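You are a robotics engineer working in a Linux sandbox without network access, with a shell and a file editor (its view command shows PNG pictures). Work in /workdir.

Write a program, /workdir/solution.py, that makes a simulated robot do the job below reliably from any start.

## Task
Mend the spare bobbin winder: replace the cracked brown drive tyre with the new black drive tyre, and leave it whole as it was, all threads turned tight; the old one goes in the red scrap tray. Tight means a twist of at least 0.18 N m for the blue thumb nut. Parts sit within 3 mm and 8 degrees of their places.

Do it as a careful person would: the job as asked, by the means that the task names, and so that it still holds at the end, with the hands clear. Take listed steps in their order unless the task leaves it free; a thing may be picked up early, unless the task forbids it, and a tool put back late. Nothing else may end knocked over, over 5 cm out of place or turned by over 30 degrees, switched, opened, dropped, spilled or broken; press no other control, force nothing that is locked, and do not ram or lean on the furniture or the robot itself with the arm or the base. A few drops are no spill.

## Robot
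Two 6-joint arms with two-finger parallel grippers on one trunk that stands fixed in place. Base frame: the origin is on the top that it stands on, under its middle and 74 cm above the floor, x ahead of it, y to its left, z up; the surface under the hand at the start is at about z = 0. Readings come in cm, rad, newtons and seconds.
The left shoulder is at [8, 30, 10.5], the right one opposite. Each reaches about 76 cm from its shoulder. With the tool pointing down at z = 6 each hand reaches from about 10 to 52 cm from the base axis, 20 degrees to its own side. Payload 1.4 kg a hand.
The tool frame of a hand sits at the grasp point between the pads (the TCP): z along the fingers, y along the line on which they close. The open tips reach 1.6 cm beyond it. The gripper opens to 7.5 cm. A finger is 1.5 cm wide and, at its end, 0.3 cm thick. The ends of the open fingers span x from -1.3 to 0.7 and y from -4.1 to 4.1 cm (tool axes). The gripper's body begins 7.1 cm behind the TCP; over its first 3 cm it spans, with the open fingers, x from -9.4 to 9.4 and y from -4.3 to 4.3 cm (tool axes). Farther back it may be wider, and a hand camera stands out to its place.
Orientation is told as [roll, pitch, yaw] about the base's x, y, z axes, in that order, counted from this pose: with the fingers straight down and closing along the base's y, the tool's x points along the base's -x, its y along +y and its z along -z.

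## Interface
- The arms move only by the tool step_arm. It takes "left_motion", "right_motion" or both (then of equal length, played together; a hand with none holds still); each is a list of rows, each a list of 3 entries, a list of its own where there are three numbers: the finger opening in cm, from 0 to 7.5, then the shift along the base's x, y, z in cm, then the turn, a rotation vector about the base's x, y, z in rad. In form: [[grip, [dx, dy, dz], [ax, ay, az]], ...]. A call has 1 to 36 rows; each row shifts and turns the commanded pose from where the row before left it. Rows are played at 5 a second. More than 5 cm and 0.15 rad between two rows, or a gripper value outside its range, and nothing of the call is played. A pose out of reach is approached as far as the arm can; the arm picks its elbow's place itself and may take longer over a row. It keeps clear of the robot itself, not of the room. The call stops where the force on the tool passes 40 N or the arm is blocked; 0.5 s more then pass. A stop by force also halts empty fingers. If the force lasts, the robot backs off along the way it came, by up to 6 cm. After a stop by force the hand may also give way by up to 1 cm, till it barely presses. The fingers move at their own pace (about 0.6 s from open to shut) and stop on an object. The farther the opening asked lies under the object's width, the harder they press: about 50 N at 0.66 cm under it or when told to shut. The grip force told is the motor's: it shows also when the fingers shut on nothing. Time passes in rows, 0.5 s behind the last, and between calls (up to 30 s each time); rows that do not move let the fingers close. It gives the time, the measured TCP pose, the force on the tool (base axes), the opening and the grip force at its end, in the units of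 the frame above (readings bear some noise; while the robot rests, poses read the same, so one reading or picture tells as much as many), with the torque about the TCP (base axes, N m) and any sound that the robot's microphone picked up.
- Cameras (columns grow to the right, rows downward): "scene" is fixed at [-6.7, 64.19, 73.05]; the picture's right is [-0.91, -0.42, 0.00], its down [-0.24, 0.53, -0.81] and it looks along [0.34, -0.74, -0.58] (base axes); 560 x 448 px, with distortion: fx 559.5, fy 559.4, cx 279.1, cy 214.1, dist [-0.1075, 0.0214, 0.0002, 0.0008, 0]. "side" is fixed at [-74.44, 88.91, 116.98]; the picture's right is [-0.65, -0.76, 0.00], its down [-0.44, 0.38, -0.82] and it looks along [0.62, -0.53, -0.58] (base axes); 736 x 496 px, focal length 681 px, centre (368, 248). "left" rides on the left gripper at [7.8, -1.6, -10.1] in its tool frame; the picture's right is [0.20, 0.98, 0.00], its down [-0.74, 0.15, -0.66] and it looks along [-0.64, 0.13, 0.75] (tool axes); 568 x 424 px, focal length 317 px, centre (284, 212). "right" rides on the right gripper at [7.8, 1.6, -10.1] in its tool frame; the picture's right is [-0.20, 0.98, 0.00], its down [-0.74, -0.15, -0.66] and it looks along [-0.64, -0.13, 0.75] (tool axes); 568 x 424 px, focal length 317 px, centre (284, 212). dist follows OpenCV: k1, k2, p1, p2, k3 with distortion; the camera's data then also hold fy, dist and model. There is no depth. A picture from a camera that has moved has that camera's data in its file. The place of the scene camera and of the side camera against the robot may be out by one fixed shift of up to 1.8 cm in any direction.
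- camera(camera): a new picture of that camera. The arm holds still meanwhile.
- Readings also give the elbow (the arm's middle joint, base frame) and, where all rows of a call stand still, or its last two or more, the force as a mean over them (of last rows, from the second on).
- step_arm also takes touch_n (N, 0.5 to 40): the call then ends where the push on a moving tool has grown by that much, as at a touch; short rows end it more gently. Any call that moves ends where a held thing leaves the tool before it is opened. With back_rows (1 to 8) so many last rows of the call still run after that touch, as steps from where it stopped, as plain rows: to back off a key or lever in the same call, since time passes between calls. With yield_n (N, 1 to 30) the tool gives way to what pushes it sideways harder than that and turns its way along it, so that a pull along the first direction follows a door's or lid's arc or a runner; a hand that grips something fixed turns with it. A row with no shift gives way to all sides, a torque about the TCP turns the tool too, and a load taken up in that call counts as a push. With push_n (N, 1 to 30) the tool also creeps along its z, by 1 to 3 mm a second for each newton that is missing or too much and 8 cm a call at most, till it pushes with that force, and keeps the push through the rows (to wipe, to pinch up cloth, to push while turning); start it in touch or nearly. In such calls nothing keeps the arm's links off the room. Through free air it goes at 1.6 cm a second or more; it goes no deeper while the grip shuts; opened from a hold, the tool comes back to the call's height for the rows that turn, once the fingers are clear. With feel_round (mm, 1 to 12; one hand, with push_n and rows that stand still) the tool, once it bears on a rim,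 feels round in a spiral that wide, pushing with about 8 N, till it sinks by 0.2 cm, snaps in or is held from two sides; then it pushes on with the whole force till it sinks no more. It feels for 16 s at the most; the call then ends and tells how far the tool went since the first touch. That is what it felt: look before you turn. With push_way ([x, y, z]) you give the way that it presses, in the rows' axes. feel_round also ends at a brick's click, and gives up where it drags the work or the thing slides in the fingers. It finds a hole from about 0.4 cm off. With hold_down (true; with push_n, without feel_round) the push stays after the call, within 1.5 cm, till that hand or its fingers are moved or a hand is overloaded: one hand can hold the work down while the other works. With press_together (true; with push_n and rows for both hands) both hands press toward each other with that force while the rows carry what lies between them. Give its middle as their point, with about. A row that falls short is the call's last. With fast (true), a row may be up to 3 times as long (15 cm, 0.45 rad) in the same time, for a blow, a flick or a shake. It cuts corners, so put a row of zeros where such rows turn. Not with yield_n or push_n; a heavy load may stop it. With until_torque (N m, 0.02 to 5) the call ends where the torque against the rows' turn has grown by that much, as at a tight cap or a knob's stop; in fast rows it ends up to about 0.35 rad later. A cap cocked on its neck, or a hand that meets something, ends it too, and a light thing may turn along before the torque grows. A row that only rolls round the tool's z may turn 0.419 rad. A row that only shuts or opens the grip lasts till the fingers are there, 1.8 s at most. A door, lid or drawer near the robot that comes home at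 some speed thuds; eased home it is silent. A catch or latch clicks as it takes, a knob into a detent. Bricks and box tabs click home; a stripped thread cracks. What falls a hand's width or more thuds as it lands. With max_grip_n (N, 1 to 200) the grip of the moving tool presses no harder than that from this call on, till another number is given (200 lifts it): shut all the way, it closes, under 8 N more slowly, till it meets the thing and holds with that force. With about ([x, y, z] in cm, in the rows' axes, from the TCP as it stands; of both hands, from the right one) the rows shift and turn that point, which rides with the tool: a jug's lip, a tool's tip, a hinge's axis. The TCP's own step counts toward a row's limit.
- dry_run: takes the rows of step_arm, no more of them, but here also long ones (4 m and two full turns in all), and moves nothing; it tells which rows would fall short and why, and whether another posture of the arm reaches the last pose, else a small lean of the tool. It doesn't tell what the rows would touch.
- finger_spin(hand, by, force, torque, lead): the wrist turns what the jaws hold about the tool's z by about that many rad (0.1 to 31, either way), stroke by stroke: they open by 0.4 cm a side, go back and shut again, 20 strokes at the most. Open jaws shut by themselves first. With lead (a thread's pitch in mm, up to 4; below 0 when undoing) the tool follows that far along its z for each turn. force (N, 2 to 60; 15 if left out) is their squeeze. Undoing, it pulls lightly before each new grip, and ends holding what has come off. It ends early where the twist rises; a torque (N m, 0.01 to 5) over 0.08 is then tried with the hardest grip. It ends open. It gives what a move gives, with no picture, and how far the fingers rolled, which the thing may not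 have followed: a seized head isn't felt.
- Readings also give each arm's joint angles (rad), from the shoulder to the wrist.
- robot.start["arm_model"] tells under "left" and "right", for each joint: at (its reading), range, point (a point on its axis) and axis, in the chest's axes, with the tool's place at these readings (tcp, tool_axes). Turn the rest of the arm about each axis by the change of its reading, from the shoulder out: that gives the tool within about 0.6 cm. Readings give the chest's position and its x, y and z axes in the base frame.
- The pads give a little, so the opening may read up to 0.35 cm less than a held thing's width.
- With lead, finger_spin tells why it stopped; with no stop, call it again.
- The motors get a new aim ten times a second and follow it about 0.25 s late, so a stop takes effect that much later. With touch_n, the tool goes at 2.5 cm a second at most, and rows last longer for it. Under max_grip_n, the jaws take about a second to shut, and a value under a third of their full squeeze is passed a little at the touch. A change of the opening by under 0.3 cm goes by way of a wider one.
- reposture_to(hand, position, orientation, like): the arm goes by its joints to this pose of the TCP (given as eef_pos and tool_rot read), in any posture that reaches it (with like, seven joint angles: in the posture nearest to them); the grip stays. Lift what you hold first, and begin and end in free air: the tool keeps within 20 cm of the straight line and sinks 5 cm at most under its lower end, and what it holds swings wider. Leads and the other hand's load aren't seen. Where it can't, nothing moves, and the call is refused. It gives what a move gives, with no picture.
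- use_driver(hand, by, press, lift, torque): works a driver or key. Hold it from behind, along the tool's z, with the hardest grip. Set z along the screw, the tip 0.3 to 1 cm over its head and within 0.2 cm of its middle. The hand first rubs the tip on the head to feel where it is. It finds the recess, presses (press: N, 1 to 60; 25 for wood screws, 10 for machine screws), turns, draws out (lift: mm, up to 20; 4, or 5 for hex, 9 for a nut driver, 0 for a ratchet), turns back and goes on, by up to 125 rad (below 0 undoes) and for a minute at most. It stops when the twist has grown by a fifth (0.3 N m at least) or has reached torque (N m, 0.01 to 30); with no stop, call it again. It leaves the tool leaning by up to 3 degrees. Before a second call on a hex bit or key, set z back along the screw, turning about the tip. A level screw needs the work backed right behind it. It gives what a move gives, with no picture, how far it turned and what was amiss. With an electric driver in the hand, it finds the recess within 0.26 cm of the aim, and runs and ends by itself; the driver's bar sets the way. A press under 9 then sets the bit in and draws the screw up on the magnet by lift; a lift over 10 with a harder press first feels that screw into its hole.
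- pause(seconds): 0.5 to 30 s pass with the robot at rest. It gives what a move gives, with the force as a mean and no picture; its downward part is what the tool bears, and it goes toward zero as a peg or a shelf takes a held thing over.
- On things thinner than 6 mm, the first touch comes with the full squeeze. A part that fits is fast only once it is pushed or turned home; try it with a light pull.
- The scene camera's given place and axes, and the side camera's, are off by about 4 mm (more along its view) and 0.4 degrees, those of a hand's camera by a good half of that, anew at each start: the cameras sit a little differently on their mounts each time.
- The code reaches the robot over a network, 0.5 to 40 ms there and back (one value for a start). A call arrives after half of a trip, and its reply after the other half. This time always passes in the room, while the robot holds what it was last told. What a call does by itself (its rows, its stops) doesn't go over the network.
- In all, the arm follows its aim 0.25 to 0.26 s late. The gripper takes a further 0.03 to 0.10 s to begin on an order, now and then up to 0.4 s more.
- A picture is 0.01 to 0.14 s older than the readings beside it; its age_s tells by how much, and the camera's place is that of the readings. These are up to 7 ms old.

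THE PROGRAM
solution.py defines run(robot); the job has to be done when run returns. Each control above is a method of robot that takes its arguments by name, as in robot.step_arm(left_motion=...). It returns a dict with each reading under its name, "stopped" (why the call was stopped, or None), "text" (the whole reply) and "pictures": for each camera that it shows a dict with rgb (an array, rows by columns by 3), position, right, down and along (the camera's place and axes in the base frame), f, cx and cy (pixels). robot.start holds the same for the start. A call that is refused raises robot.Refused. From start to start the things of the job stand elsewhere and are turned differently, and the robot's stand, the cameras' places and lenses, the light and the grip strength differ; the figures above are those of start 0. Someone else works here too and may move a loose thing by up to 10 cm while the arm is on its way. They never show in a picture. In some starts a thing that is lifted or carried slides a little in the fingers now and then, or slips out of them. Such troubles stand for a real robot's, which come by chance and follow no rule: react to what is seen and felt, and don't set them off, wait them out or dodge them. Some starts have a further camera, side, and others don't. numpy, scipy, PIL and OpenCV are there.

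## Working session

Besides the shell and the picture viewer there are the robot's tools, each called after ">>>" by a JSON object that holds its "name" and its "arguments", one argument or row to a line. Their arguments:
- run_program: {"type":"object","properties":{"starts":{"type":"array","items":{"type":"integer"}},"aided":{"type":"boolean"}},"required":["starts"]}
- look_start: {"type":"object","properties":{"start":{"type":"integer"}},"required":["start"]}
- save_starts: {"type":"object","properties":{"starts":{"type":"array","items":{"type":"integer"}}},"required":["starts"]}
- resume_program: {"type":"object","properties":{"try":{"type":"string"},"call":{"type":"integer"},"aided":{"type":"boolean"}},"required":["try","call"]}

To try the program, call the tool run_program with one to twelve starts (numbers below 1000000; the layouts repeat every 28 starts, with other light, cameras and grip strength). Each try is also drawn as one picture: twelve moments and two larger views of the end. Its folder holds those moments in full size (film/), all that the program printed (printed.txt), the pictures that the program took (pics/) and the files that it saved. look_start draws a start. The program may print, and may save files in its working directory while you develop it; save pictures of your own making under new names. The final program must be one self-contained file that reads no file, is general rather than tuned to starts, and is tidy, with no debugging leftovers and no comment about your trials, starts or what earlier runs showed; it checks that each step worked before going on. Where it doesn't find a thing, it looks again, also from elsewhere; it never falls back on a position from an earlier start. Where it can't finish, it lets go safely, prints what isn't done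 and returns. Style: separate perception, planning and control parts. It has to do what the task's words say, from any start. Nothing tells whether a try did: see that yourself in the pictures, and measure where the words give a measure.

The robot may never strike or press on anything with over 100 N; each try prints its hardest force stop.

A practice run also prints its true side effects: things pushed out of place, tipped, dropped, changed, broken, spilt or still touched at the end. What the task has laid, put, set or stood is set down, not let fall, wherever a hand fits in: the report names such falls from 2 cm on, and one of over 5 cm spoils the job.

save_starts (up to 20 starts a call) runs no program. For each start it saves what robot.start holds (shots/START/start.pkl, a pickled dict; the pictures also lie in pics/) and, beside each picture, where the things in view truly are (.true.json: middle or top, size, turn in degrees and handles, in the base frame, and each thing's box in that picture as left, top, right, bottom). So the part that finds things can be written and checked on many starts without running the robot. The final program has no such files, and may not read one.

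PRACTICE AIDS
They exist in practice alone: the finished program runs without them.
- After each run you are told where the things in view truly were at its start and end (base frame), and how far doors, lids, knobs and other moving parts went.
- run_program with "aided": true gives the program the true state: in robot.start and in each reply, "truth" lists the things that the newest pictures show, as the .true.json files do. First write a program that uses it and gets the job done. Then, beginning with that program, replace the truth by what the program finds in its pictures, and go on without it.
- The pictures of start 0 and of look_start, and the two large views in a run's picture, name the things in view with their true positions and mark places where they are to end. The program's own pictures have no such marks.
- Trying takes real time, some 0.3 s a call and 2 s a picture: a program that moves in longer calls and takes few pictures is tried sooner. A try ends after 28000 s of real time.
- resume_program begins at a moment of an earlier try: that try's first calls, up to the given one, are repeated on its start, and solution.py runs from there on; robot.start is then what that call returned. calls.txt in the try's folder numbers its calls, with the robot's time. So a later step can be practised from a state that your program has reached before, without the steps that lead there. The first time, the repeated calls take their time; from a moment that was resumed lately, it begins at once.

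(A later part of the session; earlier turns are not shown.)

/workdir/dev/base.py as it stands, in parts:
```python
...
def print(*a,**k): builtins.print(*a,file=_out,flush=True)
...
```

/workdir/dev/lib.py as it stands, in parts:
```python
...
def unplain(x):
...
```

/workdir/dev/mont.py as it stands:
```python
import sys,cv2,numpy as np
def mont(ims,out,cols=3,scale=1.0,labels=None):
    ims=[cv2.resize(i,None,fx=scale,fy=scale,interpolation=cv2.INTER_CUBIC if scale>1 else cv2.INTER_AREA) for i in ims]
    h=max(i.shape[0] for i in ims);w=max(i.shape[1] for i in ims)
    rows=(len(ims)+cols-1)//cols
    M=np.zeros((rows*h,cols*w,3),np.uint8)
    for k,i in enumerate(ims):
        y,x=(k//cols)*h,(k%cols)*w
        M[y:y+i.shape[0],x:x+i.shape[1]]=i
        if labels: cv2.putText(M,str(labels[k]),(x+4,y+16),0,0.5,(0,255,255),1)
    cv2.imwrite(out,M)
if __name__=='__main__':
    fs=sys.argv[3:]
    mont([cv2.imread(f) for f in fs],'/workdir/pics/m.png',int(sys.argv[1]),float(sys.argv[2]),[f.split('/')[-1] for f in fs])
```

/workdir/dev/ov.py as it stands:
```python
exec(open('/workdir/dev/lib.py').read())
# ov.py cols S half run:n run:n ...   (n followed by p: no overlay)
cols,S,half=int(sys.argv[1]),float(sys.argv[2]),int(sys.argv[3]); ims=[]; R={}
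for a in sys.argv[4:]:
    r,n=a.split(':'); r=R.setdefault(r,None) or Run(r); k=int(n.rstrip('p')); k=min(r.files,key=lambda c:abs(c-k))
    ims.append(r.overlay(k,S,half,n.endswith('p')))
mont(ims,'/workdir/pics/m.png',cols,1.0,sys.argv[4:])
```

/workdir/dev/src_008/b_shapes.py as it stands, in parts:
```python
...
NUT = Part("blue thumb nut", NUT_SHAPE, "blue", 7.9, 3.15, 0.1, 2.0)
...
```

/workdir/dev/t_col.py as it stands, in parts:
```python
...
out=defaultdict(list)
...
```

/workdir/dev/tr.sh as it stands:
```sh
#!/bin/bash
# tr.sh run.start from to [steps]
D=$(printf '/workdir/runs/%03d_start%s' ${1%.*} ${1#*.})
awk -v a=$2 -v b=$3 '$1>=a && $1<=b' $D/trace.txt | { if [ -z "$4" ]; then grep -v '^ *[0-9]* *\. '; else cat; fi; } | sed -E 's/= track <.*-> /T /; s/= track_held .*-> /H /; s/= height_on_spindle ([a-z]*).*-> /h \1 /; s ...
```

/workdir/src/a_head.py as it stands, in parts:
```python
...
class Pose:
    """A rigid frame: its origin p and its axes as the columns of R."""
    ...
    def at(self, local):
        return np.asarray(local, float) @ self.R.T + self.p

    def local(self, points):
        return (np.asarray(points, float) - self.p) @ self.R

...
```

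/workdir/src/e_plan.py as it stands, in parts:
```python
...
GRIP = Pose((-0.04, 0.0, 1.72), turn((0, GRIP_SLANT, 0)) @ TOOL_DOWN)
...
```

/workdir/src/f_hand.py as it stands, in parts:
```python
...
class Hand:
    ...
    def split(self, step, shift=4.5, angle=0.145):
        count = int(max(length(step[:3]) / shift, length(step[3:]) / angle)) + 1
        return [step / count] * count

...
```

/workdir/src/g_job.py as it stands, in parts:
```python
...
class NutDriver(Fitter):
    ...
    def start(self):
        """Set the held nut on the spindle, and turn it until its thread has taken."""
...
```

View /workdir/runs/013_start120/film.png

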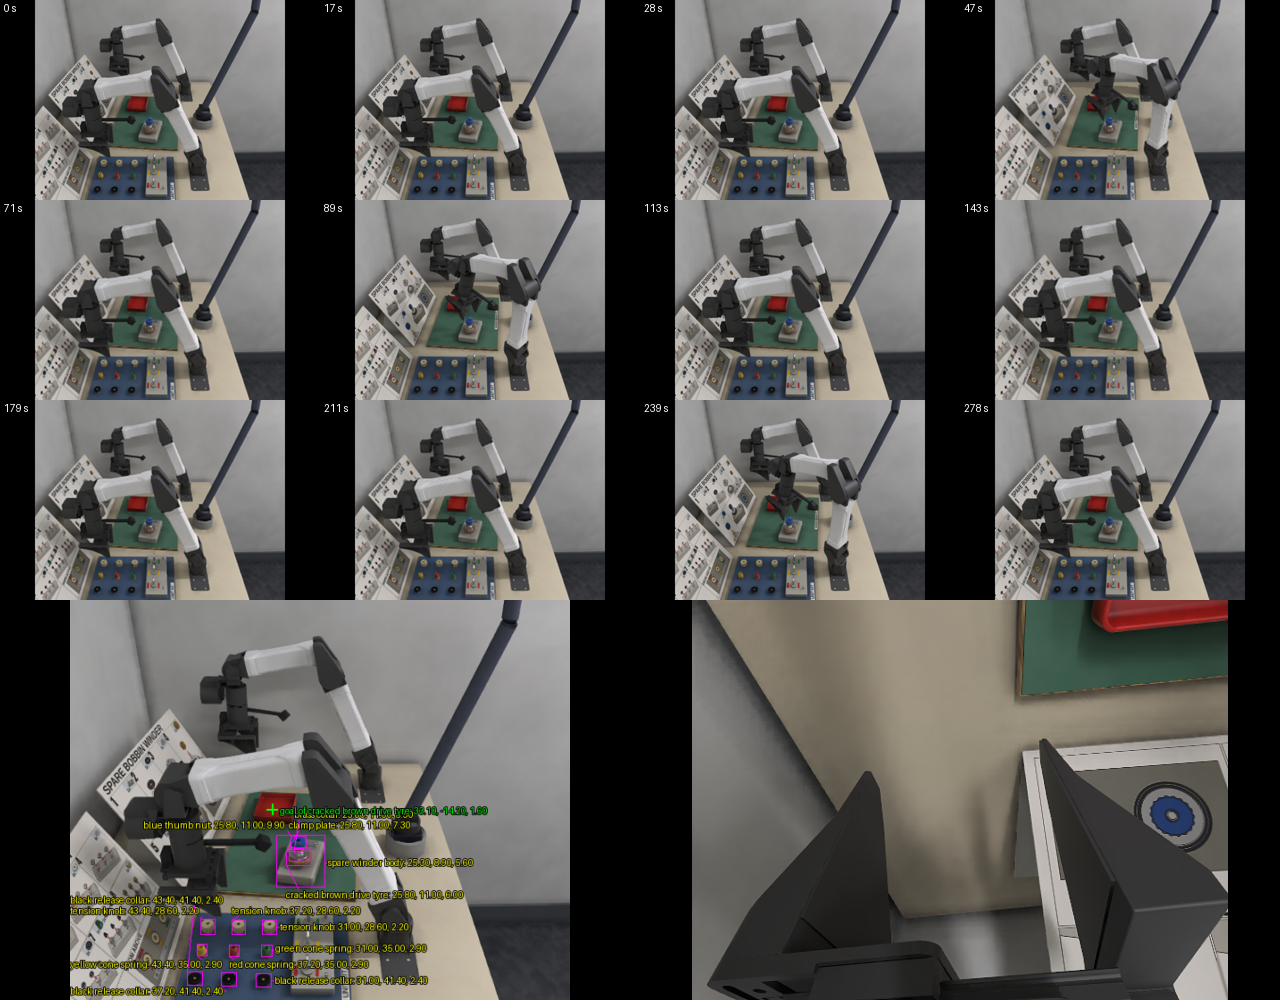

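```bash
cd /workdir && grep -l "leant\|blocked" runs/*/trace.txt; python - <<'E'
import pickle,glob,numpy as np
L=pickle.load(open('runs/013_start120/log.pkl','rb'))
for e in L:
    if e['kind']=='step' and e['side']=='right' and e['reply']['right_eef_pos'][0]<20:
        r=e['reply']; print(e['n'],r['right_eef_pos'],r['right_elbow'],r['right_joint angles'],(r['stopped'] or '')[:70])
print()
for f in sorted(glob.glob('runs/01*/log.pkl')):
    L=pickle.load(open(f,'rb')); out=[]
    for side,sg in (('right',-1),('left',1)):
        S=[e['reply'] for e in L if e['kind']=='step']
        r=max(S,key=lambda r:sg*r[side+'_elbow'][1])
        if sg*r[side+'_elbow'][1]>32.5: out.append((side,r[side+'_elbow'],r[side+'_eef_pos'],r[side+'_joint angles'][1]))
    if out: print(f[5:-8],out)
E
```

```text
runs/013_start120/trace.txt
29 [14.29, -24.32, 12.48] [-6.39, -37.4, 31.19] [0.541, -0.67, 0.0, 2.251, 1.384, 1.522, -0.051] 
30 [14.29, -24.32, 12.48] [-6.39, -37.4, 31.19] [0.541, -0.67, 0.0, 2.251, 1.384, 1.522, -0.051] 
31 [14.28, -24.32, 12.48] [-6.39, -37.4, 31.19] [0.541, -0.67, 0.0, 2.253, 1.384, 1.522, -0.051] 
49 [14.85, -24.55, 12.06] [-6.19, -36.61, 31.6] [0.499, -0.644, 0.0, 2.262, 1.365, 1.525, -0.047] 
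50 [14.83, -24.51, 12.06] [-6.11, -36.69, 31.59] [0.503, -0.644, 0.0, 2.26, 1.365, 1.524, -0.047] 
51 [14.82, -24.51, 12.06] [-6.11, -36.69, 31.59] [0.504, -0.644, 0.0, 2.262, 1.365, 1.524, -0.047] 
71 [13.97, -17.22, 12.26] [0.29, -39.19, 33.62] [1.016, -0.508, 0.0, 2.196, 1.237, 1.567, -0.019] stopped in row 21 (right hand): the arm was blocked (forearm on someth
92 [14.34, -24.25, 12.54] [-6.3, -37.4, 31.19] [0.541, -0.668, 0.0, 2.25, 1.384, 1.52, -0.054] 
93 [14.34, -24.26, 12.53] [-6.3, -37.4, 31.19] [0.541, -0.668, 0.0, 2.25, 1.384, 1.52, -0.054] 
94 [14.34, -24.26, 12.53] [-6.3, -37.4, 31.19] [0.541, -0.668, 0.0, 2.25, 1.384, 1.52, -0.054] 
115 [14.97, -24.63, 12.11] [-6.11, -36.4, 31.72] [0.483, -0.637, 0.0, 2.257, 1.367, 1.524, -0.047] 
116 [14.97, -24.63, 12.11] [-6.11, -36.4, 31.72] [0.483, -0.637, 0.0, 2.257, 1.367, 1.524, -0.047] 
117 [14.97, -24.63, 12.11] [-6.11, -36.4, 31.72] [0.483, -0.637, 0.0, 2.257, 1.367, 1.524, -0.047] 
137 [13.28, -17.82, 11.48] [0.4, -39.3, 33.6] [1.033, -0.51, 0.0, 2.227, 1.246, 1.567, -0.016] stopped in row 21 (right hand): the arm was blocked (forearm on someth

010_start30 [('right', [-0.2, -35.79, 34.71], [18.94, -18.5, 11.92], -0.408)]
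010_start34 [('right', [3.6, -32.91, 36.28], [19.1, -13.91, 11.57], -0.222)]
010_start42 [('left', [5.2, 33.51, 36.3], [11.35, 7.53, 11.87], -0.213)]
010_start45 [('right', [1.0, -34.78, 35.4], [20.19, -16.22, 12.29], -0.344)]
010_start48 [('left', [3.52, 37.39, 35.0], [16.61, 12.69, 6.71], -0.382)]
011_start34 [('right', [3.5, -33.0, 36.2], [19.22, -13.95, 11.67], -0.225)]
011_start59 [('right', [0.99, -34.43, 35.43], [20.12, -16.11, 7.43], -0.333)]
011_start60 [('right', [1.1, -34.69, 35.41], [19.28, -16.18, 11.77], -0.339)]
011_start61 [('left', [2.0, 36.71, 35.0], [15.56, 14.96, 11.62], -0.38)]
011_start63 [('right', [2.2, -33.4, 35.92], [21.63, -15.77, 12.02], -0.272)]
011_start64 [('right', [2.81, -37.79, 34.79], [12.21, -13.61, 12.24], -0.405), ('left', [0.62, 38.1, 34.2], [14.45, 16.2, 15.76], -0.461)]
012_start103 [('right', [2.49, -33.48, 36.0], [20.7, -14.86, 12.01], -0.265)]
012_start105 [('left', [4.11, 33.29, 36.29], [17.42, 9.96, 12.04], -0.223)]
012_start110 [('left', [5.39, 34.29, 36.12], [15.13, 10.58, 11.83], -0.241)]
012_start95 [('right', [2.59, -36.2, 35.31], [14.66, -13.07, 12.09], -0.351)]
012_start96 [('right', [2.29, -35.2, 35.51], [17.08, -13.81, 12.03], -0.323)]
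012_start99 [('right', [-2.19, -36.59, 33.69], [16.38, -20.25, 7.39], -0.494)]
013_start112 [('right', [-0.8, -34.08, 34.99], [21.7, -20.55, 16.14], -0.387)]
013_start114 [('right', [0.61, -36.71, 34.69], [16.61, -16.21, 11.94], -0.414)]
013_start116 [('right', [1.49, -34.89, 35.4], [18.75, -15.81, 15.99], -0.333)]
013_start117 [('left', [1.9, 37.0, 34.9], [15.34, 15.12, 11.85], -0.394)]
013_start118 [('right', [1.6, -34.21, 35.6], [28.92, -13.76, 7.8], -0.311)]
013_start119 [('right', [2.42, -33.3, 35.99], [21.63, -15.46, 11.98], -0.264)]
013_start120 [('right', [0.4, -39.3, 33.6], [13.28, -17.82, 11.48], -0.51)]
013_start126 [('right', [3.5, -33.19, 36.22], [19.36, -12.67, 15.92], -0.232), ('left', [5.19, 33.31, 36.31], [11.52, 7.49, 11.83], -0.206)]
013_start132 [('left', [3.39, 37.59, 34.9], [16.5, 12.78, 6.55], -0.387)]
```

```bash
cd /workdir && ls runs/013_start120/pics | grep side | head -3; python - <<'E'
import cv2,glob,numpy as np
a=cv2.imread(sorted(glob.glob('/workdir/runs/013_start120/pics/*side.png'))[0]); b=cv2.imread(sorted(glob.glob('/workdir/runs/013_start120/pics/*scene.png'))[0])
b=cv2.resize(b,None,fx=a.shape[0]/b.shape[0],fy=a.shape[0]/b.shape[0]); cv2.imwrite('/workdir/pics/m.png',np.hstack([a,b]))
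E
```

```text
000_side.json
000_side.png
025_side.json
```

View /workdir/pics/m.png

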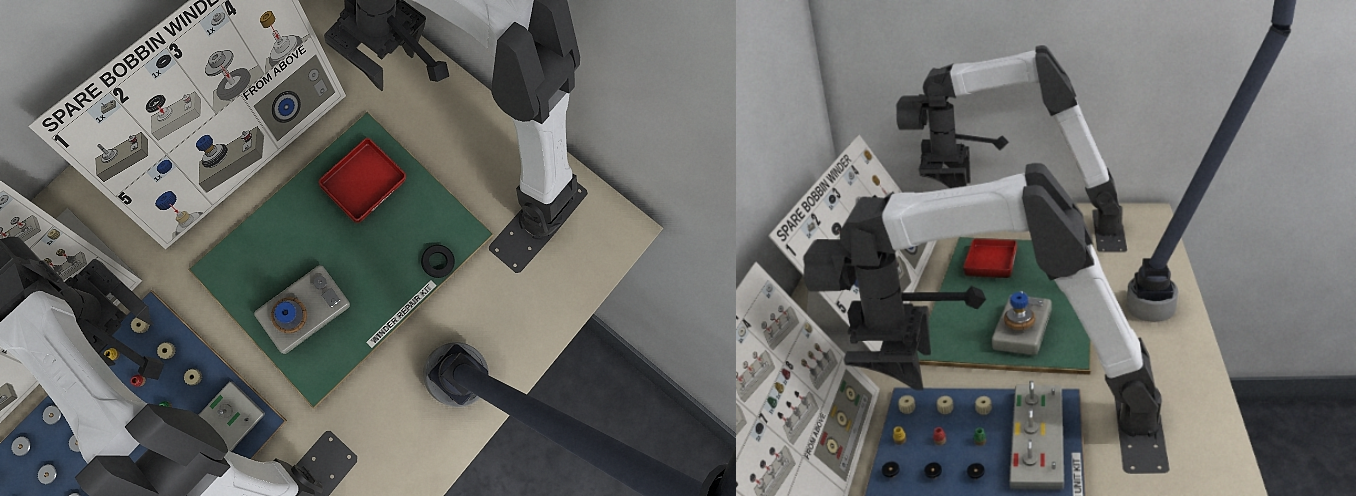

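```bash
cd /workdir && for s in 112 114 115 116 117 118 119 125 126 130 132; do echo "== $s"; grep -A7 DROP runs/013_start$s/trace.txt | grep "DROP\|TRUE" | awk '/DROP/{if(l)print l; printf "%s %s %s :",$1,$3,$6; l=""} /TRUE/{l=$0} END{print l}' | tr -s ' ' | cut -c1-150; done; grep SETBACK runs/013_start130/trace.txt runs/013_start132/trace.txt runs/013_start126/trace.txt | cut -c6-120 | tr -s ' '; for s in 116 130 132; do grep -o "nut\[[^ ]*" runs/013_start$s/trace.txt | tail -1;  grep -o "co\[[^ ]*" runs/013_start$s/trace.txt | tail -1; done
```

```text
== 112
109 nut 15/18 : 110 TRUE nut[25.8,-17.8,2.0]y166.0t0
187 plate 5/17 : 188 TRUE pl[31.9,-10.6,5.8]y-106.0t19
== 114
270 plate 2/14 : 271 TRUE pl[30.2,11.4,1.9]y-133.0t0
373 nut 14/19 : 375 TRUE nut[26.7,9.2,2.0]y157.0t0
== 115
220 brown 3/13 : 221 TRUE old[34.1,-1.6,1.8]y2.0t0
== 116
220 black 3/19 : 221 TRUE new[21.6,-13.9,1.8]y119.0t0
333 collar 7/16 : 334 TRUE co[20.0,-5.3,1.8]y-34.0t180
405 nut 14/19 : 406 TRUE nut[35.4,12.3,2.0]y-82.0t0
== 117
338 nut 14/19 : 339 TRUE nut[40.5,13.0,2.8]y-84.0t90
== 118
143 nut 9/22 : 144 TRUE nut[32.1,-12.0,2.8]y-69.0t90
== 119
159 plate 4/12 : 160 TRUE pl[37.1,1.4,3.5]y-41.0t73
== 125
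113 nut 8/16 : 115 TRUE nut[36.5,5.2,2.8]y-109.0t90
== 126
193 brown 11/14 : 194 TRUE old[22.2,-6.6,1.8]y-70.0t0
367 collar 8/15 : 368 TRUE co[29.9,6.4,1.8]y-48.0t0
== 130
171 collar 3/10 : 172 TRUE co[32.2,7.3,1.8]y2.0t0
263 brown 9/16 : 264 TRUE old[38.4,-4.4,4.5]y-146.0t11
461 nut 12/42 : 462 TRUE nut[30.4,-0.8,2.0]y-169.0t0
== 132
138 collar 1/11 : 139 TRUE co[35.9,6.7,5.0]y-94.0t0
221 plate 9/11 : 222 TRUE pl[26.1,15.7,1.9]y-81.0t0
280 brown 15/19 : 281 TRUE old[26.3,-4.7,4.0]y-159.0t0
013_start130/trace.txt: 121 ! SETBACK in measure: the blue thumb nut isn't on the spindle
013_start130/trace.txt: 125 ! SETBACK in measure: the blue thumb nut isn't on the spindle
013_start130/trace.txt: 175 ! SETBACK in travel: the brass collar slipped out of the fingers
013_start130/trace.txt: 179 ! SETBACK in measure: the brass collar isn't on the spindle
013_start130/trace.txt: 267 ! SETBACK in travel: the cracked brown tyre slipped out of the fingers
013_start130/trace.txt: 271 ! SETBACK in measure: the cracked brown tyre isn't on the spindle
013_start130/trace.txt: 465 ! SETBACK in travel: the blue thumb nut slipped out of the fingers
013_start130/trace.txt: 469 ! SETBACK in measure: the blue thumb nut isn't on the spindle
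013_start130/trace.txt: 493 ! SETBACK in pick_up: the fingers didn't get round the blue thumb nut
013_start132/trace.txt: 142 ! SETBACK in travel: the brass collar slipped out of the fingers
013_start132/trace.txt: 146 ! SETBACK in measure: the brass collar isn't on the spindle
013_start132/trace.txt: 197 ! SETBACK in feel_along: the clamp plate slipped out of the fingers
013_start132/trace.txt: 225 ! SETBACK in travel: the clamp plate slipped out of the fingers
013_start132/trace.txt: 229 ! SETBACK in measure: the clamp plate isn't on the spindle
013_start132/trace.txt: 284 ! SETBACK in travel: the cracked brown tyre slipped out of the fingers
013_start132/trace.txt: 288 ! SETBACK in measure: the cracked brown tyre isn't on the spindle
013_start126/trace.txt: 197 ! SETBACK in travel: the cracked brown tyre slipped out of the fingers
013_start126/trace.txt: 201 ! SETBACK in measure: the cracked brown tyre isn't on the spindle
013_start126/trace.txt: 371 ! SETBACK in travel: the brass collar slipped out of the fingers
013_start126/trace.txt: 375 ! SETBACK in measure: the brass collar isn't on the spindle
013_start126/trace.txt: 385 ! SETBACK in pick_up: the brass collar isn't where it was
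013_start126/trace.txt: 389 ! SETBACK in measure: the brass collar isn't on the spindle
013_start126/trace.txt: 399 ! SETBACK in pick_up: the brass collar isn't where it was
013_start126/trace.txt: 403 ! SETBACK in measure: the brass collar isn't on the spindle
013_start126/trace.txt: 413 ! SETBACK in pick_up: the brass collar isn't where it was
013_start126/trace.txt: 417 ! SETBACK in measure: the brass collar isn't on the spindle
013_start126/trace.txt: 427 ! SETBACK in pick_up: the brass collar isn't where it was
013_start126/trace.txt: 431 ! SETBACK in measure: the brass collar isn't on the spindle
013_start126/trace.txt: 441 ! SETBACK in pick_up: the brass collar isn't where it was
nut[23.8,6.7,9.9]y-10.0t0
co[23.7,6.7,8.5]y-2.0t180
nut[38.7,6.0,9.9]y12.0t0
co[38.7,6.0,8.5]y2.0t0
nut[33.0,11.9,9.9]y-113.0t0
co[33.1,11.9,8.5]y-151.0t0
```

```bash
cd /workdir && dev/tr.sh 13.130 100 140 s | grep -v "spot_\|acquire_w\|> travel\|> look_at" | cut -c1-150; echo; dev/tr.sh 13.126 379 385 s | cut -c1-150; python dev/ov.py 3 0.9 260 13.130:121p 13.130:125p 13.126:385p 13.117:400p 13.119:185p 13.112:209p
```

```text
 100 . L 1r g.0 d[.35,-.12,.29] r[-.01,-.02,-.01] -> [38.38,5.18,12.03] [-.03,-.18,1.04] F[-4, 3, -4] T[-.11,-.43,.03] w3.04/29 
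 100 TRUE W[37.2,4.4,5.6]y-131.0t1 pl[38.7,6.0,7.3]y-131.0t1 co[38.7,6.1,8.6]y-132.0t1 old[38.7,6.1,6.0]y-131.0t1
 101 . L 1r g.0 d[.12,-.08,.50] r[.01,.01,.00] -> [38.45,5.11,12.10] [-.01,-.18,1.04] F[-5, 2, -5] T[-.17,-.36,-.05] w3.04/28 
 101 TRUE W[37.3,4.4,5.6]y-131.0t1 pl[38.8,6.0,7.4]y-131.0t1 co[38.8,6.0,8.6]y-132.0t1 nut[38.8,5.9,10.6]y-50.0t1 old[38.7,6.0,6.1]y-131.0t1
 101 < is_loose False
 101 > regrip 0
 102 . L 1r g.0 d[-.01,-.03,-.41] r[.01,.00,-.00] -> [38.45,5.11,12.08] [-.01,-.18,1.04] F[-3, 3, -5] T[-.18,-.35,.01] w3.04/28 
 103 . L 1r g5.4 d[.00,.00,.00] r[.00,.00,.00] -> [38.27,5.23,12.12] [-.00,-.18,1.03] F[-1, 2, -1] T[-.03,.00,.00] w5.44/0 
 103 TRUE W[37.2,4.4,5.6]y-131.0t0 pl[38.7,6.1,7.3]y-131.0t0 co[38.7,6.1,8.6]y-131.0t0 nut[38.7,6.1,10.5]y-50.0t0 old[38.7,6.1,6.0]y-131.0t0
 104 . L 27r g5.4 d[.01,.94,-.45] r[-.06,-.16,-3.28] -> [38.32,6.20,11.90] [.03,-.27,-2.25] F[-3, 2, -1] T[.02,-.03,.03] w5.44/0 
 104 > measure nut
 105 T <38.14,5.82,1.24 y-2.24 a-.004,-.007>q.69n534
 105 h nut (8.58,.76)
 105 < measure 8.58
 105 > close_on L nut <38.10,5.74,9.78 y-2.24> 30.00
 106 . L 1r g.0 d[.00,.00,.00] r[.00,.00,.00] {'max_grip_n': 30.0} -> [38.37,6.13,11.93] [.04,-.27,-2.26] F[-2, 1, 0] T[.04,.01,.03] w3.08/27 
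 106 > screw L 3.30
 107 . L 27r g.0 d[-.50,-.86,.12] r[-.00,.14,3.30] -> [38.24,5.15,12.05] [-.02,-.20,1.05] F[-3, 3, -2] T[-.36,-.35,-.03] w3.08/26 
 107 TRUE nut[38.7,6.1,10.6]y137.0t0
 107 < screw True
 107 > is_loose 
 108 . L 1r g.0 d[.34,-.08,.28] r[.00,-.01,-.01] -> [38.34,5.13,12.11] [-.02,-.20,1.04] F[-1, 1, -2] T[-.24,-.30,.04] w3.08/26 
 108 TRUE pl[38.7,6.0,7.3]y-131.0t0 co[38.7,6.0,8.6]y-131.0t0 nut[38.7,6.0,10.6]y137.0t1
 109 . L 1r g.0 d[.14,-.11,.54] r[.01,.01,.00] -> [38.41,5.05,12.16] [.00,-.20,1.04] F[-3, 3, -6] T[-.17,-.31,.05] w3.08/26 
 109 TRUE W[37.3,4.4,5.6]y-131.0t1 pl[38.8,6.0,7.4]y-131.0t1 co[38.8,6.0,8.6]y-131.0t1 nut[38.8,5.9,10.7]y137.0t1 old[38.7,6.0,6.1]y-131.0t1
 109 < is_loose False
 109 > regrip 0
 110 . L 1r g.0 d[.03,.01,-.43] r[.01,.01,-.00] -> [38.42,5.03,12.12] [.01,-.20,1.03] F[-6, 5, -1] T[-.27,-.37,.09] w3.08/27 
 110 TRUE W[37.3,4.4,5.6]y-131.0t2 pl[38.8,6.0,7.4]y-131.0t2 co[38.8,5.9,8.6]y-131.0t2 nut[38.8,5.9,10.7]y137.0t2 old[38.8,6.0,6.1]y-131.0t2
 111 . L 1r g5.5 d[.00,.00,.00] r[.00,.00,.00] -> [38.55,4.94,12.26] [.00,-.20,1.03] F[-1, 0, -1] T[-.05,-.04,-.02] w5.47/0 
 111 TRUE W[37.2,4.4,5.6]y-131.0t0 pl[38.7,6.1,7.3]y-131.0t0 co[38.7,6.1,8.6]y-131.0t0 nut[38.7,6.1,10.6]y136.0t0 old[38.7,6.1,6.0]y-131.0t0
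 112 . L 27r g5.5 d[.06,.99,-.46] r[-.06,-.12,-3.29] -> [38.43,6.15,11.95] [.03,-.26,-2.25] F[-3, 1, 0] T[.01,.02,.01] w5.47/0 
 112 > measure nut
 113 T <38.08,5.72,1.24 y-2.25 a.003,-.005>q.70n540
 113 h nut (8.63,.79)
 113 < measure 8.63
 113 > close_on L nut <38.11,5.67,9.83 y-2.25> 30.00
 114 . L 1r g.0 d[.00,.00,.00] r[.00,.00,.00] {'max_grip_n': 30.0} -> [38.44,6.15,11.98] [.03,-.26,-2.26] F[-1, 2, 1] T[-.04,-.09,.02] w3.11/26 
 114 > screw L 3.30
 115 . L 27r g.0 d[-.63,-.98,.12] r[.01,.13,3.30] -> [37.83,5.18,12.16] [.00,-.20,1.04] F[-3, 2, -2] T[.01,-.04,.01] w3.10/26 
 115 TRUE nut[38.2,6.1,10.8]y-35.0t3
 115 < screw True
 115 > is_loose 
 116 . L 1r g.0 d[-.02,.12,.34] r[.01,-.00,-.01] -> [37.73,5.25,12.49] [.01,-.21,1.04] F[-2, 2, 0] T[.01,.00,.00] w3.10/27 
 116 TRUE nut[38.1,6.2,11.1]y-35.0t3
 117 . L 1r g.0 d[-.03,.02,.81] r[.01,.01,.00] -> [37.83,5.17,12.81] [-.00,-.20,1.04] F[-3, 1, -2] T[.02,-.04,-.02] w3.10/26 left hand out of reach, a
 117 TRUE nut[38.2,6.1,11.4]y-35.0t2
 117 < is_loose False
 117 > regrip 0
 118 . L 1r g.0 d[.00,.00,.00] r[.00,.00,.00] -> [37.83,5.16,12.81] [-.00,-.20,1.04] F[-2, 1, -1] T[-.04,-.03,-.02] w3.10/26 
 118 TRUE nut[38.3,6.1,11.4]y-35.0t2
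 119 . L 1r g5.5 d[.00,.00,.00] r[.00,.00,.00] -> [37.96,5.05,12.86] [-.01,-.20,1.04] F[-2, 1, -2] T[-.05,-.08,-.05] w5.51/0 
 119 TRUE nut[31.7,7.7,2.8]y-135.0t71
 120 . L 26r g5.5 d[.62,.82,-.42] r[-.04,-.10,-3.19] -> [38.31,6.04,12.33] [.03,-.26,-2.15] F[-2, 2, -2] T[.00,.00,.03] w5.51/0 
 120 TRUE nut[30.4,8.7,2.0]y-150.0t0
 120 > measure nut
 121 T <38.20,5.73,1.24 y-2.24 a-.004,-.000>q.71n550
 121 h nut (8.04,.00)
 121 ! SETBACK in measure: the blue thumb nut isn't on the spindle
 121 > recover nut
 121 > find_winder 
 121 > sight_winder L [38.16,5.72,1.20]
 122 . L 16r g7.5 d[-.92,.39,4.21] r[-.02,.06,1.51] -> [37.38,6.17,16.14] [-.03,-.24,-.65] F[2, 0, 1] T[-.02,.03,-.01] w7.51/0 
 123 < sight_winder True
 123 > hover -.64
 124 . L 3r g7.5 d[.63,-.42,-1.37] r[-.03,-.01,.01] -> [38.09,5.90,14.65] [-.04,-.27,-.63] F[2, -1, 1] T[.03,.03,-.01] w7.51/0 
 124 > measure nut
 125 T <38.43,5.53,1.23 y-2.25 a.001,.001>q.87n511
 125 h nut (9.03,.00)
 125 ! SETBACK in measure: the blue thumb nut isn't on the spindle
 125 > lay_aside nut
 125 > fetch nut L
 125 > find_part nut
 126 . L 5r g7.5 d[-3.48,2.52,1.46] r[-.00,.00,-.01] -> [34.70,8.43,16.26] [-.04,-.27,-.64] F[0, 0, -1] T[-.01,-.01,-.03] w7.51/0 
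 128 . L 18r g7.5 d[5.13,21.25,-4.59] r[.09,.25,.64] -> [39.81,29.55,12.47] [-.05,-.05,.00] F[1, 0, 1] T[-.01,.02,-.02] w7.51/0 
 128 > fixed_view scene
 130 . L 18r g7.5 d[-11.00,-20.24,.31] r[-.07,-.25,-.72] -> [28.85,9.51,12.41] [-.04,-.27,-.72] F[1, 0, 1] T[.01,.02,.02] w7.51/0 
 131 = acquire_part nut [30.30,8.10,1.20] 5.00 -> <29.81,8.18,1.48 y.00 a-.009,.005>
 131 > feasible L
 132 < feasible <29.81,8.18,1.58 y-.74>
 132 > pick_up L nut
 132 > hover_over L nut
 132 > feasible L
 133 < feasible <29.81,8.18,1.58 y-.74>
 134 . L 5r g7.5 d[.62,-1.06,-4.76] r[.01,.02,-.02] -> [29.57,8.44,8.09] [-.04,-.26,-.73] F[1, 0, 2] T[-.01,.05,.01] w7.51/0 
 135 = acquire_part nut [29.81,8.18,1.48] 12.00 -> <29.74,8.03,1.32 y-.00 a-.004,.002>
 135 < hover_over <29.81,8.18,1.58 y-.74>
 136 . L 2r g5.2 d[-.15,-.11,-2.70] r[-.00,.00,.01] -> [29.44,8.13,5.29] [-.04,-.27,-.73] F[-1, 2, 1] T[-.04,.02,.01] w5.20/0 
 137 T <29.70,7.99,1.29 y-.00 a.006,-.004>q.77n121
 138 . L 1r g5.2 d[.09,.14,-1.70] r[-.00,.00,-.01] -> [29.42,8.19,3.53] [-.04,-.26,-.73] F[0, 0, 1] T[-.01,.05,-.02] w5.20/0 
 138 > feel_along L [-.00,-.00,-1.00] .32
 139 . L 1r g5.2 d[.02,-.02,-.62] r[.00,.01,.00] -> [29.47,8.23,3.18] [-.04,-.26,-.73] F[-2, 0, 4] T[.11,-.08,.04] w5.18/0 
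 139 < feel_along False
 140 . L 1r g5.2 d[.18,-.24,.66] r[-.01,-.01,.00] -> [29.45,8.19,3.23] [-.04,-.26,-.73] F[-2, 0, 0] T[.05,-.06,.00] w5.20/0 

 379 = spot_part collar 1.20 -> ((.79,[30.30,6.00,1.20]))
 379 = acquire_part collar [30.00,6.00,1.20] 5.00 -> <30.32,6.07,.83 y.00 a.005,.018>
 379 > feasible L
 380 < feasible <30.33,6.07,1.08 y.57>
 380 > pick_up L collar
 380 > hover_over L collar
 380 > feasible L
 381 < feasible <30.33,6.07,1.08 y.57>
 381 > travel L <30.33,6.07,5.58 y.57>
 382 . L 12r g7.5 d[2.08,-.68,-5.35] r[.01,.02,.97] -> [29.99,5.94,7.50] [-.02,-.22,.59] F[0, -1, 2] T[.04,.02,.00] w7.49/0 
 383 = spot_part collar .83 -> ((.54,[30.30,6.60,.83]))
 383 = acquire_part collar [30.32,6.07,.83] 12.00 -> <30.13,6.58,.84 y.00 a-.015,-.009>
 383 < hover_over <30.33,6.07,1.08 y.57>
 384 . L 2r g4.0 d[-.47,.44,-3.34] r[-.00,.02,-.01] -> [29.64,6.46,3.99] [-.01,-.21,.57] F[0, -2, 2] T[.03,.03,.01] w5.47/0 
 385 T <30.14,6.48,.88 y-.00 a-.011,-.010>q.39n111
 385 ! SETBACK in pick_up: the brass collar isn't where it was
 385 > recover collar
 385 > find_winder 
 385 > sight_winder L [23.92,5.28,1.20]
 385 > look_at [23.92,5.28,7.20] 7.00 L
 385 > travel L <23.69,5.61,14.20 y-.94>Traceback (most recent call last):
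  File "/workdir/dev/ov.py", line 6, in <module>
    ims.append(r.overlay(k,S,half,n.endswith('p')))
               ~~~~~~~~~^^^^^^^^^^^^^^^^^^^^^^^^^^
  File "<string>", line 59, in overlay
  File "<string>", line 54, in items
  File "<string>", line 67, in __matmul__
AttributeError: 'Fit' object has no attribute 'p'
```

View /workdir/pics/m.png

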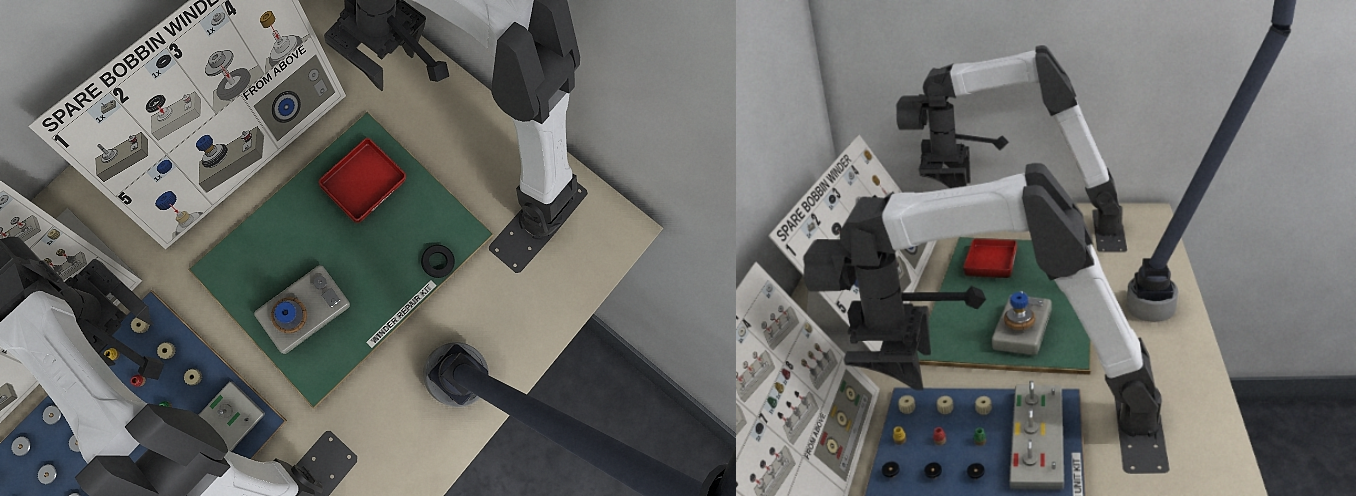

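```bash
cd /workdir && python - <<'E'
import pickle,glob,numpy as np
for f in sorted(glob.glob('runs/01[123]*/log.pkl')):
    if '120' in f: continue
    for e in pickle.load(open(f,'rb')):
        if e['kind']=='step' and 'out of reach' in e['reply']['text']:
            r=e['reply']; s=e['side']; t=r['text']; i=t.index('out of reach')
            print(f[5:-8],e['n'],len(e['rows']),r[s+'_joint angles'],t[i+45:i+260].split('\n')[0])
s=pickle.load(open('shots/0/start.pkl','rb')); print(s['arm_model']['left']['range'])
E
sed -n 40,75p dev/lib.py
```

```text
012_start108 103 1 [0.588, 0.473, 0.0, 1.251, 1.517, 1.787, 1.777] n: row 1 (row 1: joint 4 at its end (1 is at the shoulder); short by 0.3 cm and 0.017 rad)
013_start130 117 1 [0.639, 0.536, 0.0, 1.11, 1.515, 1.773, 1.682] n: row 1 (row 1: joint 4 at its end (1 is at the shoulder); short by 0.5 cm and 0.017 rad)
[[-2.58309, 3.01942], [-1.53589, 2.05949], [0.0, 0.0], [0.03491, 3.05433], [-1.53589, 1.53589], [0.03491, 3.10669], [-2.05949, 2.05949]]
    def image(s,n): return cv2.imread(s.files[n])
    def view(s,e):
        if not isinstance(e,dict): e=s.events(n=e)[0]
        f=s.files[e['n']]; p=json.load(open(f[:-4]+'.json')); p['rgb']=cv2.imread(f)[:,:,::-1]
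        v=View(p,e['tool'] and Pose(*e['tool']),e['opening']); v.camera=Pose(*e['camera']); return v
    def items(s,n):
        out=[]
        v=s.view(n)
        for e in s.events(n=n):
            a,r=unplain(e['args']),unplain(e['result']); fix=v.camera@Pose(*e['camera']).inverse()
            if r is None: continue
            if e['kind']=='track': out.append((a[0],fix@r.pose,a[4] if len(a)>4 else ()))
            if e['kind']=='track_held': out.append(([(a[0].part.shape,Pose())],v.tool@GRIP@r.pose,()))
            if e['kind']=='acquire_part': out.append(([(a[0].shape,Pose())],fix@r,()))
            if e['kind']=='acquire_winder': out.append((winder_model(a[0]),fix@r,()))
            if e['kind']=='height_on_spindle': out.append(([(a[0].shape,Pose())],fix@a[1]@raised(r[0]),()))
        return v,out
    def overlay(s,n,S=3,half=80,plain=False):
        if not s.events(n=n): return cv2.resize(s.image(n),None,fx=2*half*S/568,fy=2*half*S/568,interpolation=cv2.INTER_AREA)
        v,items=s.items(n)
        if not items or half>200: return draw(v,items,S)
        m,p,_=items[0]; c=v.project(p.at((0,0,6.5 if len(m)>1 else 0.3)))
        c=np.clip(c,half,np.array(v.rgb.shape[1::-1])-half)
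        return draw(v,[] if plain else items,S,(c[0]-half,c[1]-half,c[0]+half,c[1]+half))
```

```bash
cd /workdir && sed -i "s/out.append((winder_model(a\[0\]),fix@r,()))/out.append((winder_model(a[0]),fix@r.pose,()))/" dev/lib.py && cat > dev/t_nut.py <<'E'
exec(open('/workdir/dev/lib.py').read())
import pickle,glob
allerr=[]
for f in sorted(glob.glob('/workdir/runs/01[123]*/log.pkl')):
    L=pickle.load(open(f,'rb')); H={e['n']:e for e in L if e['kind']=='track_held'}; errs=[]
    for e in L:
        if e['kind']=='track' and e['n'] in H and unplain(H[e['n']]['args'])[0].part is NUT and len(e['args'][0])>1:
            h=unplain(H[e['n']]['result']).pose; w=unplain(e['result']).pose
            z=w.local((Pose(*e['tool'])@GRIP).at(h.p))[2]; errs.append(z-(e['truth']['nut'][0][2]-2.0))
    j=max((e['reply'][e['side']+'_joint angles'][4],e['n']) for e in L if e['kind']=='step' and e['n']>20 and e['reply'][e['side']+'_gripper_width']<7)
    allerr+=errs
    if errs: print(f[14:-8],np.round([np.mean(errs),np.min(errs),np.max(errs)],2),j)
print(np.mean(allerr),np.std(allerr))
E
python dev/t_nut.py; python dev/ov.py 2 1.1 260 13.126:385p 13.117:400p 13.119:185p 13.112:209p
```

```text
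011_start28 [ 0.01 -0.02  0.05] (1.44, 338)
011_start34 [ 0.04 -0.01  0.12] (1.47, 130)
011_start46 [-0.   -0.07  0.05] (1.515, 402)
011_start53 [ 0.05 -0.03  0.12] (1.484, 393)
011_start55 [ 0.02 -0.04  0.08] (1.311, 343)
011_start59 [-0.03 -0.12  0.07] (1.471, 356)
011_start60 [0.08 0.03 0.13] (1.382, 364)
011_start61 [ 0.06 -0.01  0.13] (1.429, 335)
011_start63 [ 0.02 -0.04  0.08] (1.419, 356)
011_start64 [ 0.02 -0.03  0.06] (1.379, 346)
011_start66 [ 0.06 -0.01  0.13] (1.463, 434)
011_start69 [0.04 0.01 0.08] (1.471, 351)
012_start101 [ 0.08 -0.01  0.16] (1.503, 114)
012_start103 [ 0.05 -0.01  0.12] (1.457, 236)
012_start105 [ 0.07 -0.    0.12] (1.442, 233)
012_start107 [ 0.06 -0.02  0.12] (1.518, 347)
012_start108 [ 0.04 -0.    0.1 ] (1.524, 105)
012_start110 [ 0.01 -0.03  0.05] (1.485, 354)
012_start85 [ 0.03 -0.01  0.11] (1.407, 344)
012_start93 [ 0.01 -0.03  0.06] (1.504, 329)
012_start94 [ 0.06 -0.    0.19] (1.466, 435)
012_start95 [ 0.03 -0.03  0.12] (1.445, 202)
012_start96 [ 0.04 -0.03  0.14] (1.421, 361)
012_start99 [ 0.03 -0.01  0.08] (1.482, 342)
013_start114 [ 0.04 -0.05  0.09] (1.454, 402)
013_start115 [ 0.03 -0.04  0.12] (1.41, 261)
013_start116 [0.06 0.02 0.11] (1.381, 432)Traceback (most recent call last):
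  File "/workdir/dev/t_nut.py", line 10, in <module>
    j=max((e['reply'][e['side']+'_joint angles'][4],e['n']) for e in L if e['kind']=='step' and e['n']>20 and e['reply'][e['side']+'_gripper_width']<7)
ValueError: max() iterable argument is empty
```

View /workdir/pics/m.png

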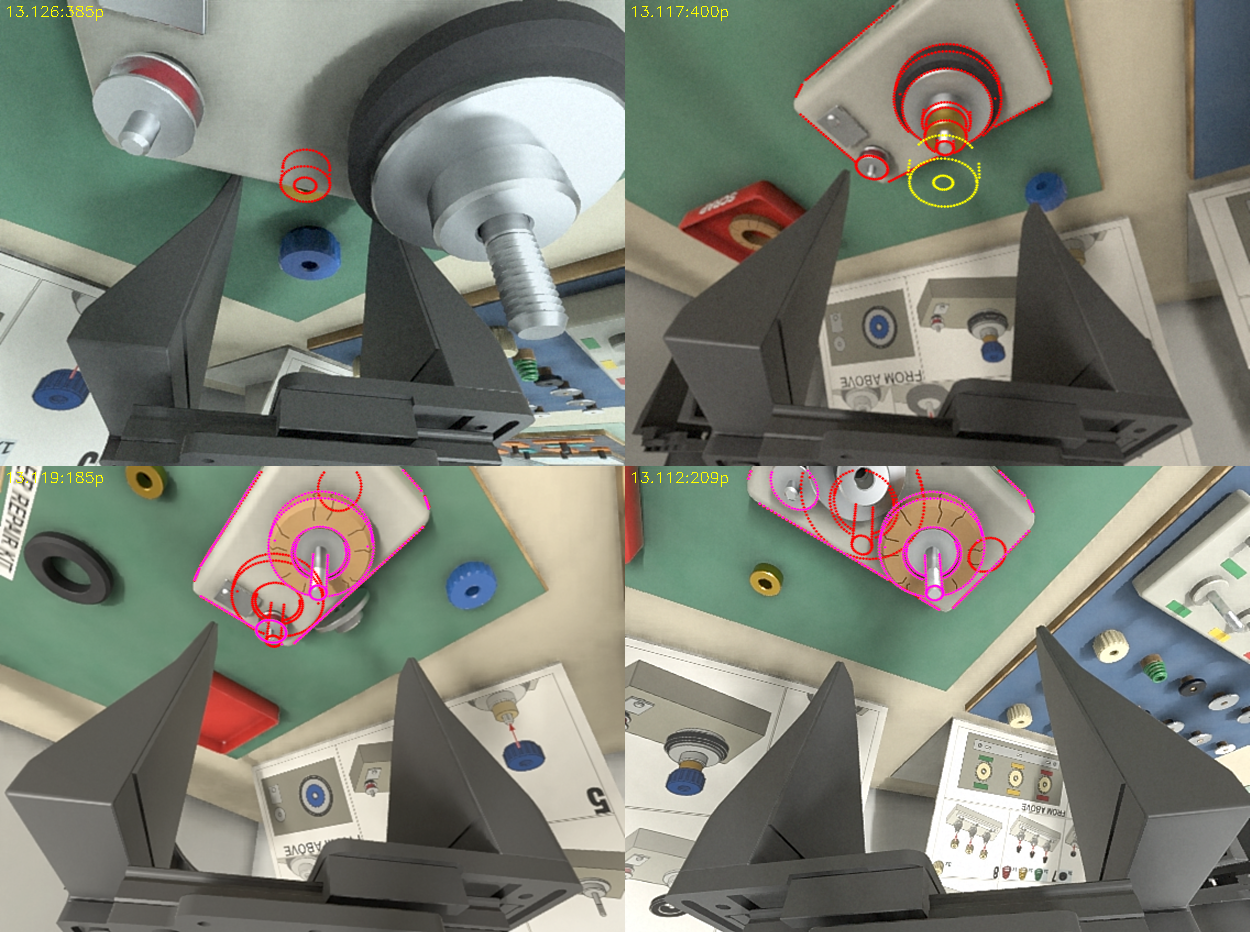

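```bash
cd /workdir && python - <<'E'
import pickle,glob,re,numpy as np
T,F=[],[]
for f in sorted(glob.glob('runs/01[0123]*/log.pkl')):
    S={e['n']:e for e in pickle.load(open(f,'rb')) if e['kind']=='step'}
    for l in open(f[:-7]+'trace.txt'):
        if '< is_loose' in l:
            n=int(l.split()[0]); s=S[n]['side']; z=[S[k]['reply'][s+'_eef_pos'][2] for k in (n-2,n-1,n)]
            (T if 'True' in l else F).append((z[2]-z[1],z[2]-z[0],S[n]['reply'][s+'_contact_force'][2]))
for A in (T,F):
    A=np.array(A); print(len(A)); print(np.percentile(A,[0,2,10,50,90,98,99.5,100],axis=0).T.round(2))
E
```

```text
48
[[ 0.37  0.4   0.53  0.73  0.92  1.1   1.15  1.17]
 [ 0.42  0.45  0.55  0.78  1.03  1.13  1.21  1.24]
 [-2.4  -2.21 -1.9  -1.25 -0.57 -0.06  0.36  0.5 ]]
184
[[-2.00e-02 -1.00e-02  1.00e-02  4.00e-02  7.00e-02  1.20e-01  1.90e-01
   3.20e-01]
 [-2.00e-02  1.00e-02  2.00e-02  5.00e-02  9.00e-02  1.40e-01  2.60e-01
   6.50e-01]
 [-1.05e+01 -9.93e+00 -8.07e+00 -5.50e+00 -3.20e+00 -1.30e+00 -8.60e-01
  -4.00e-01]]
```

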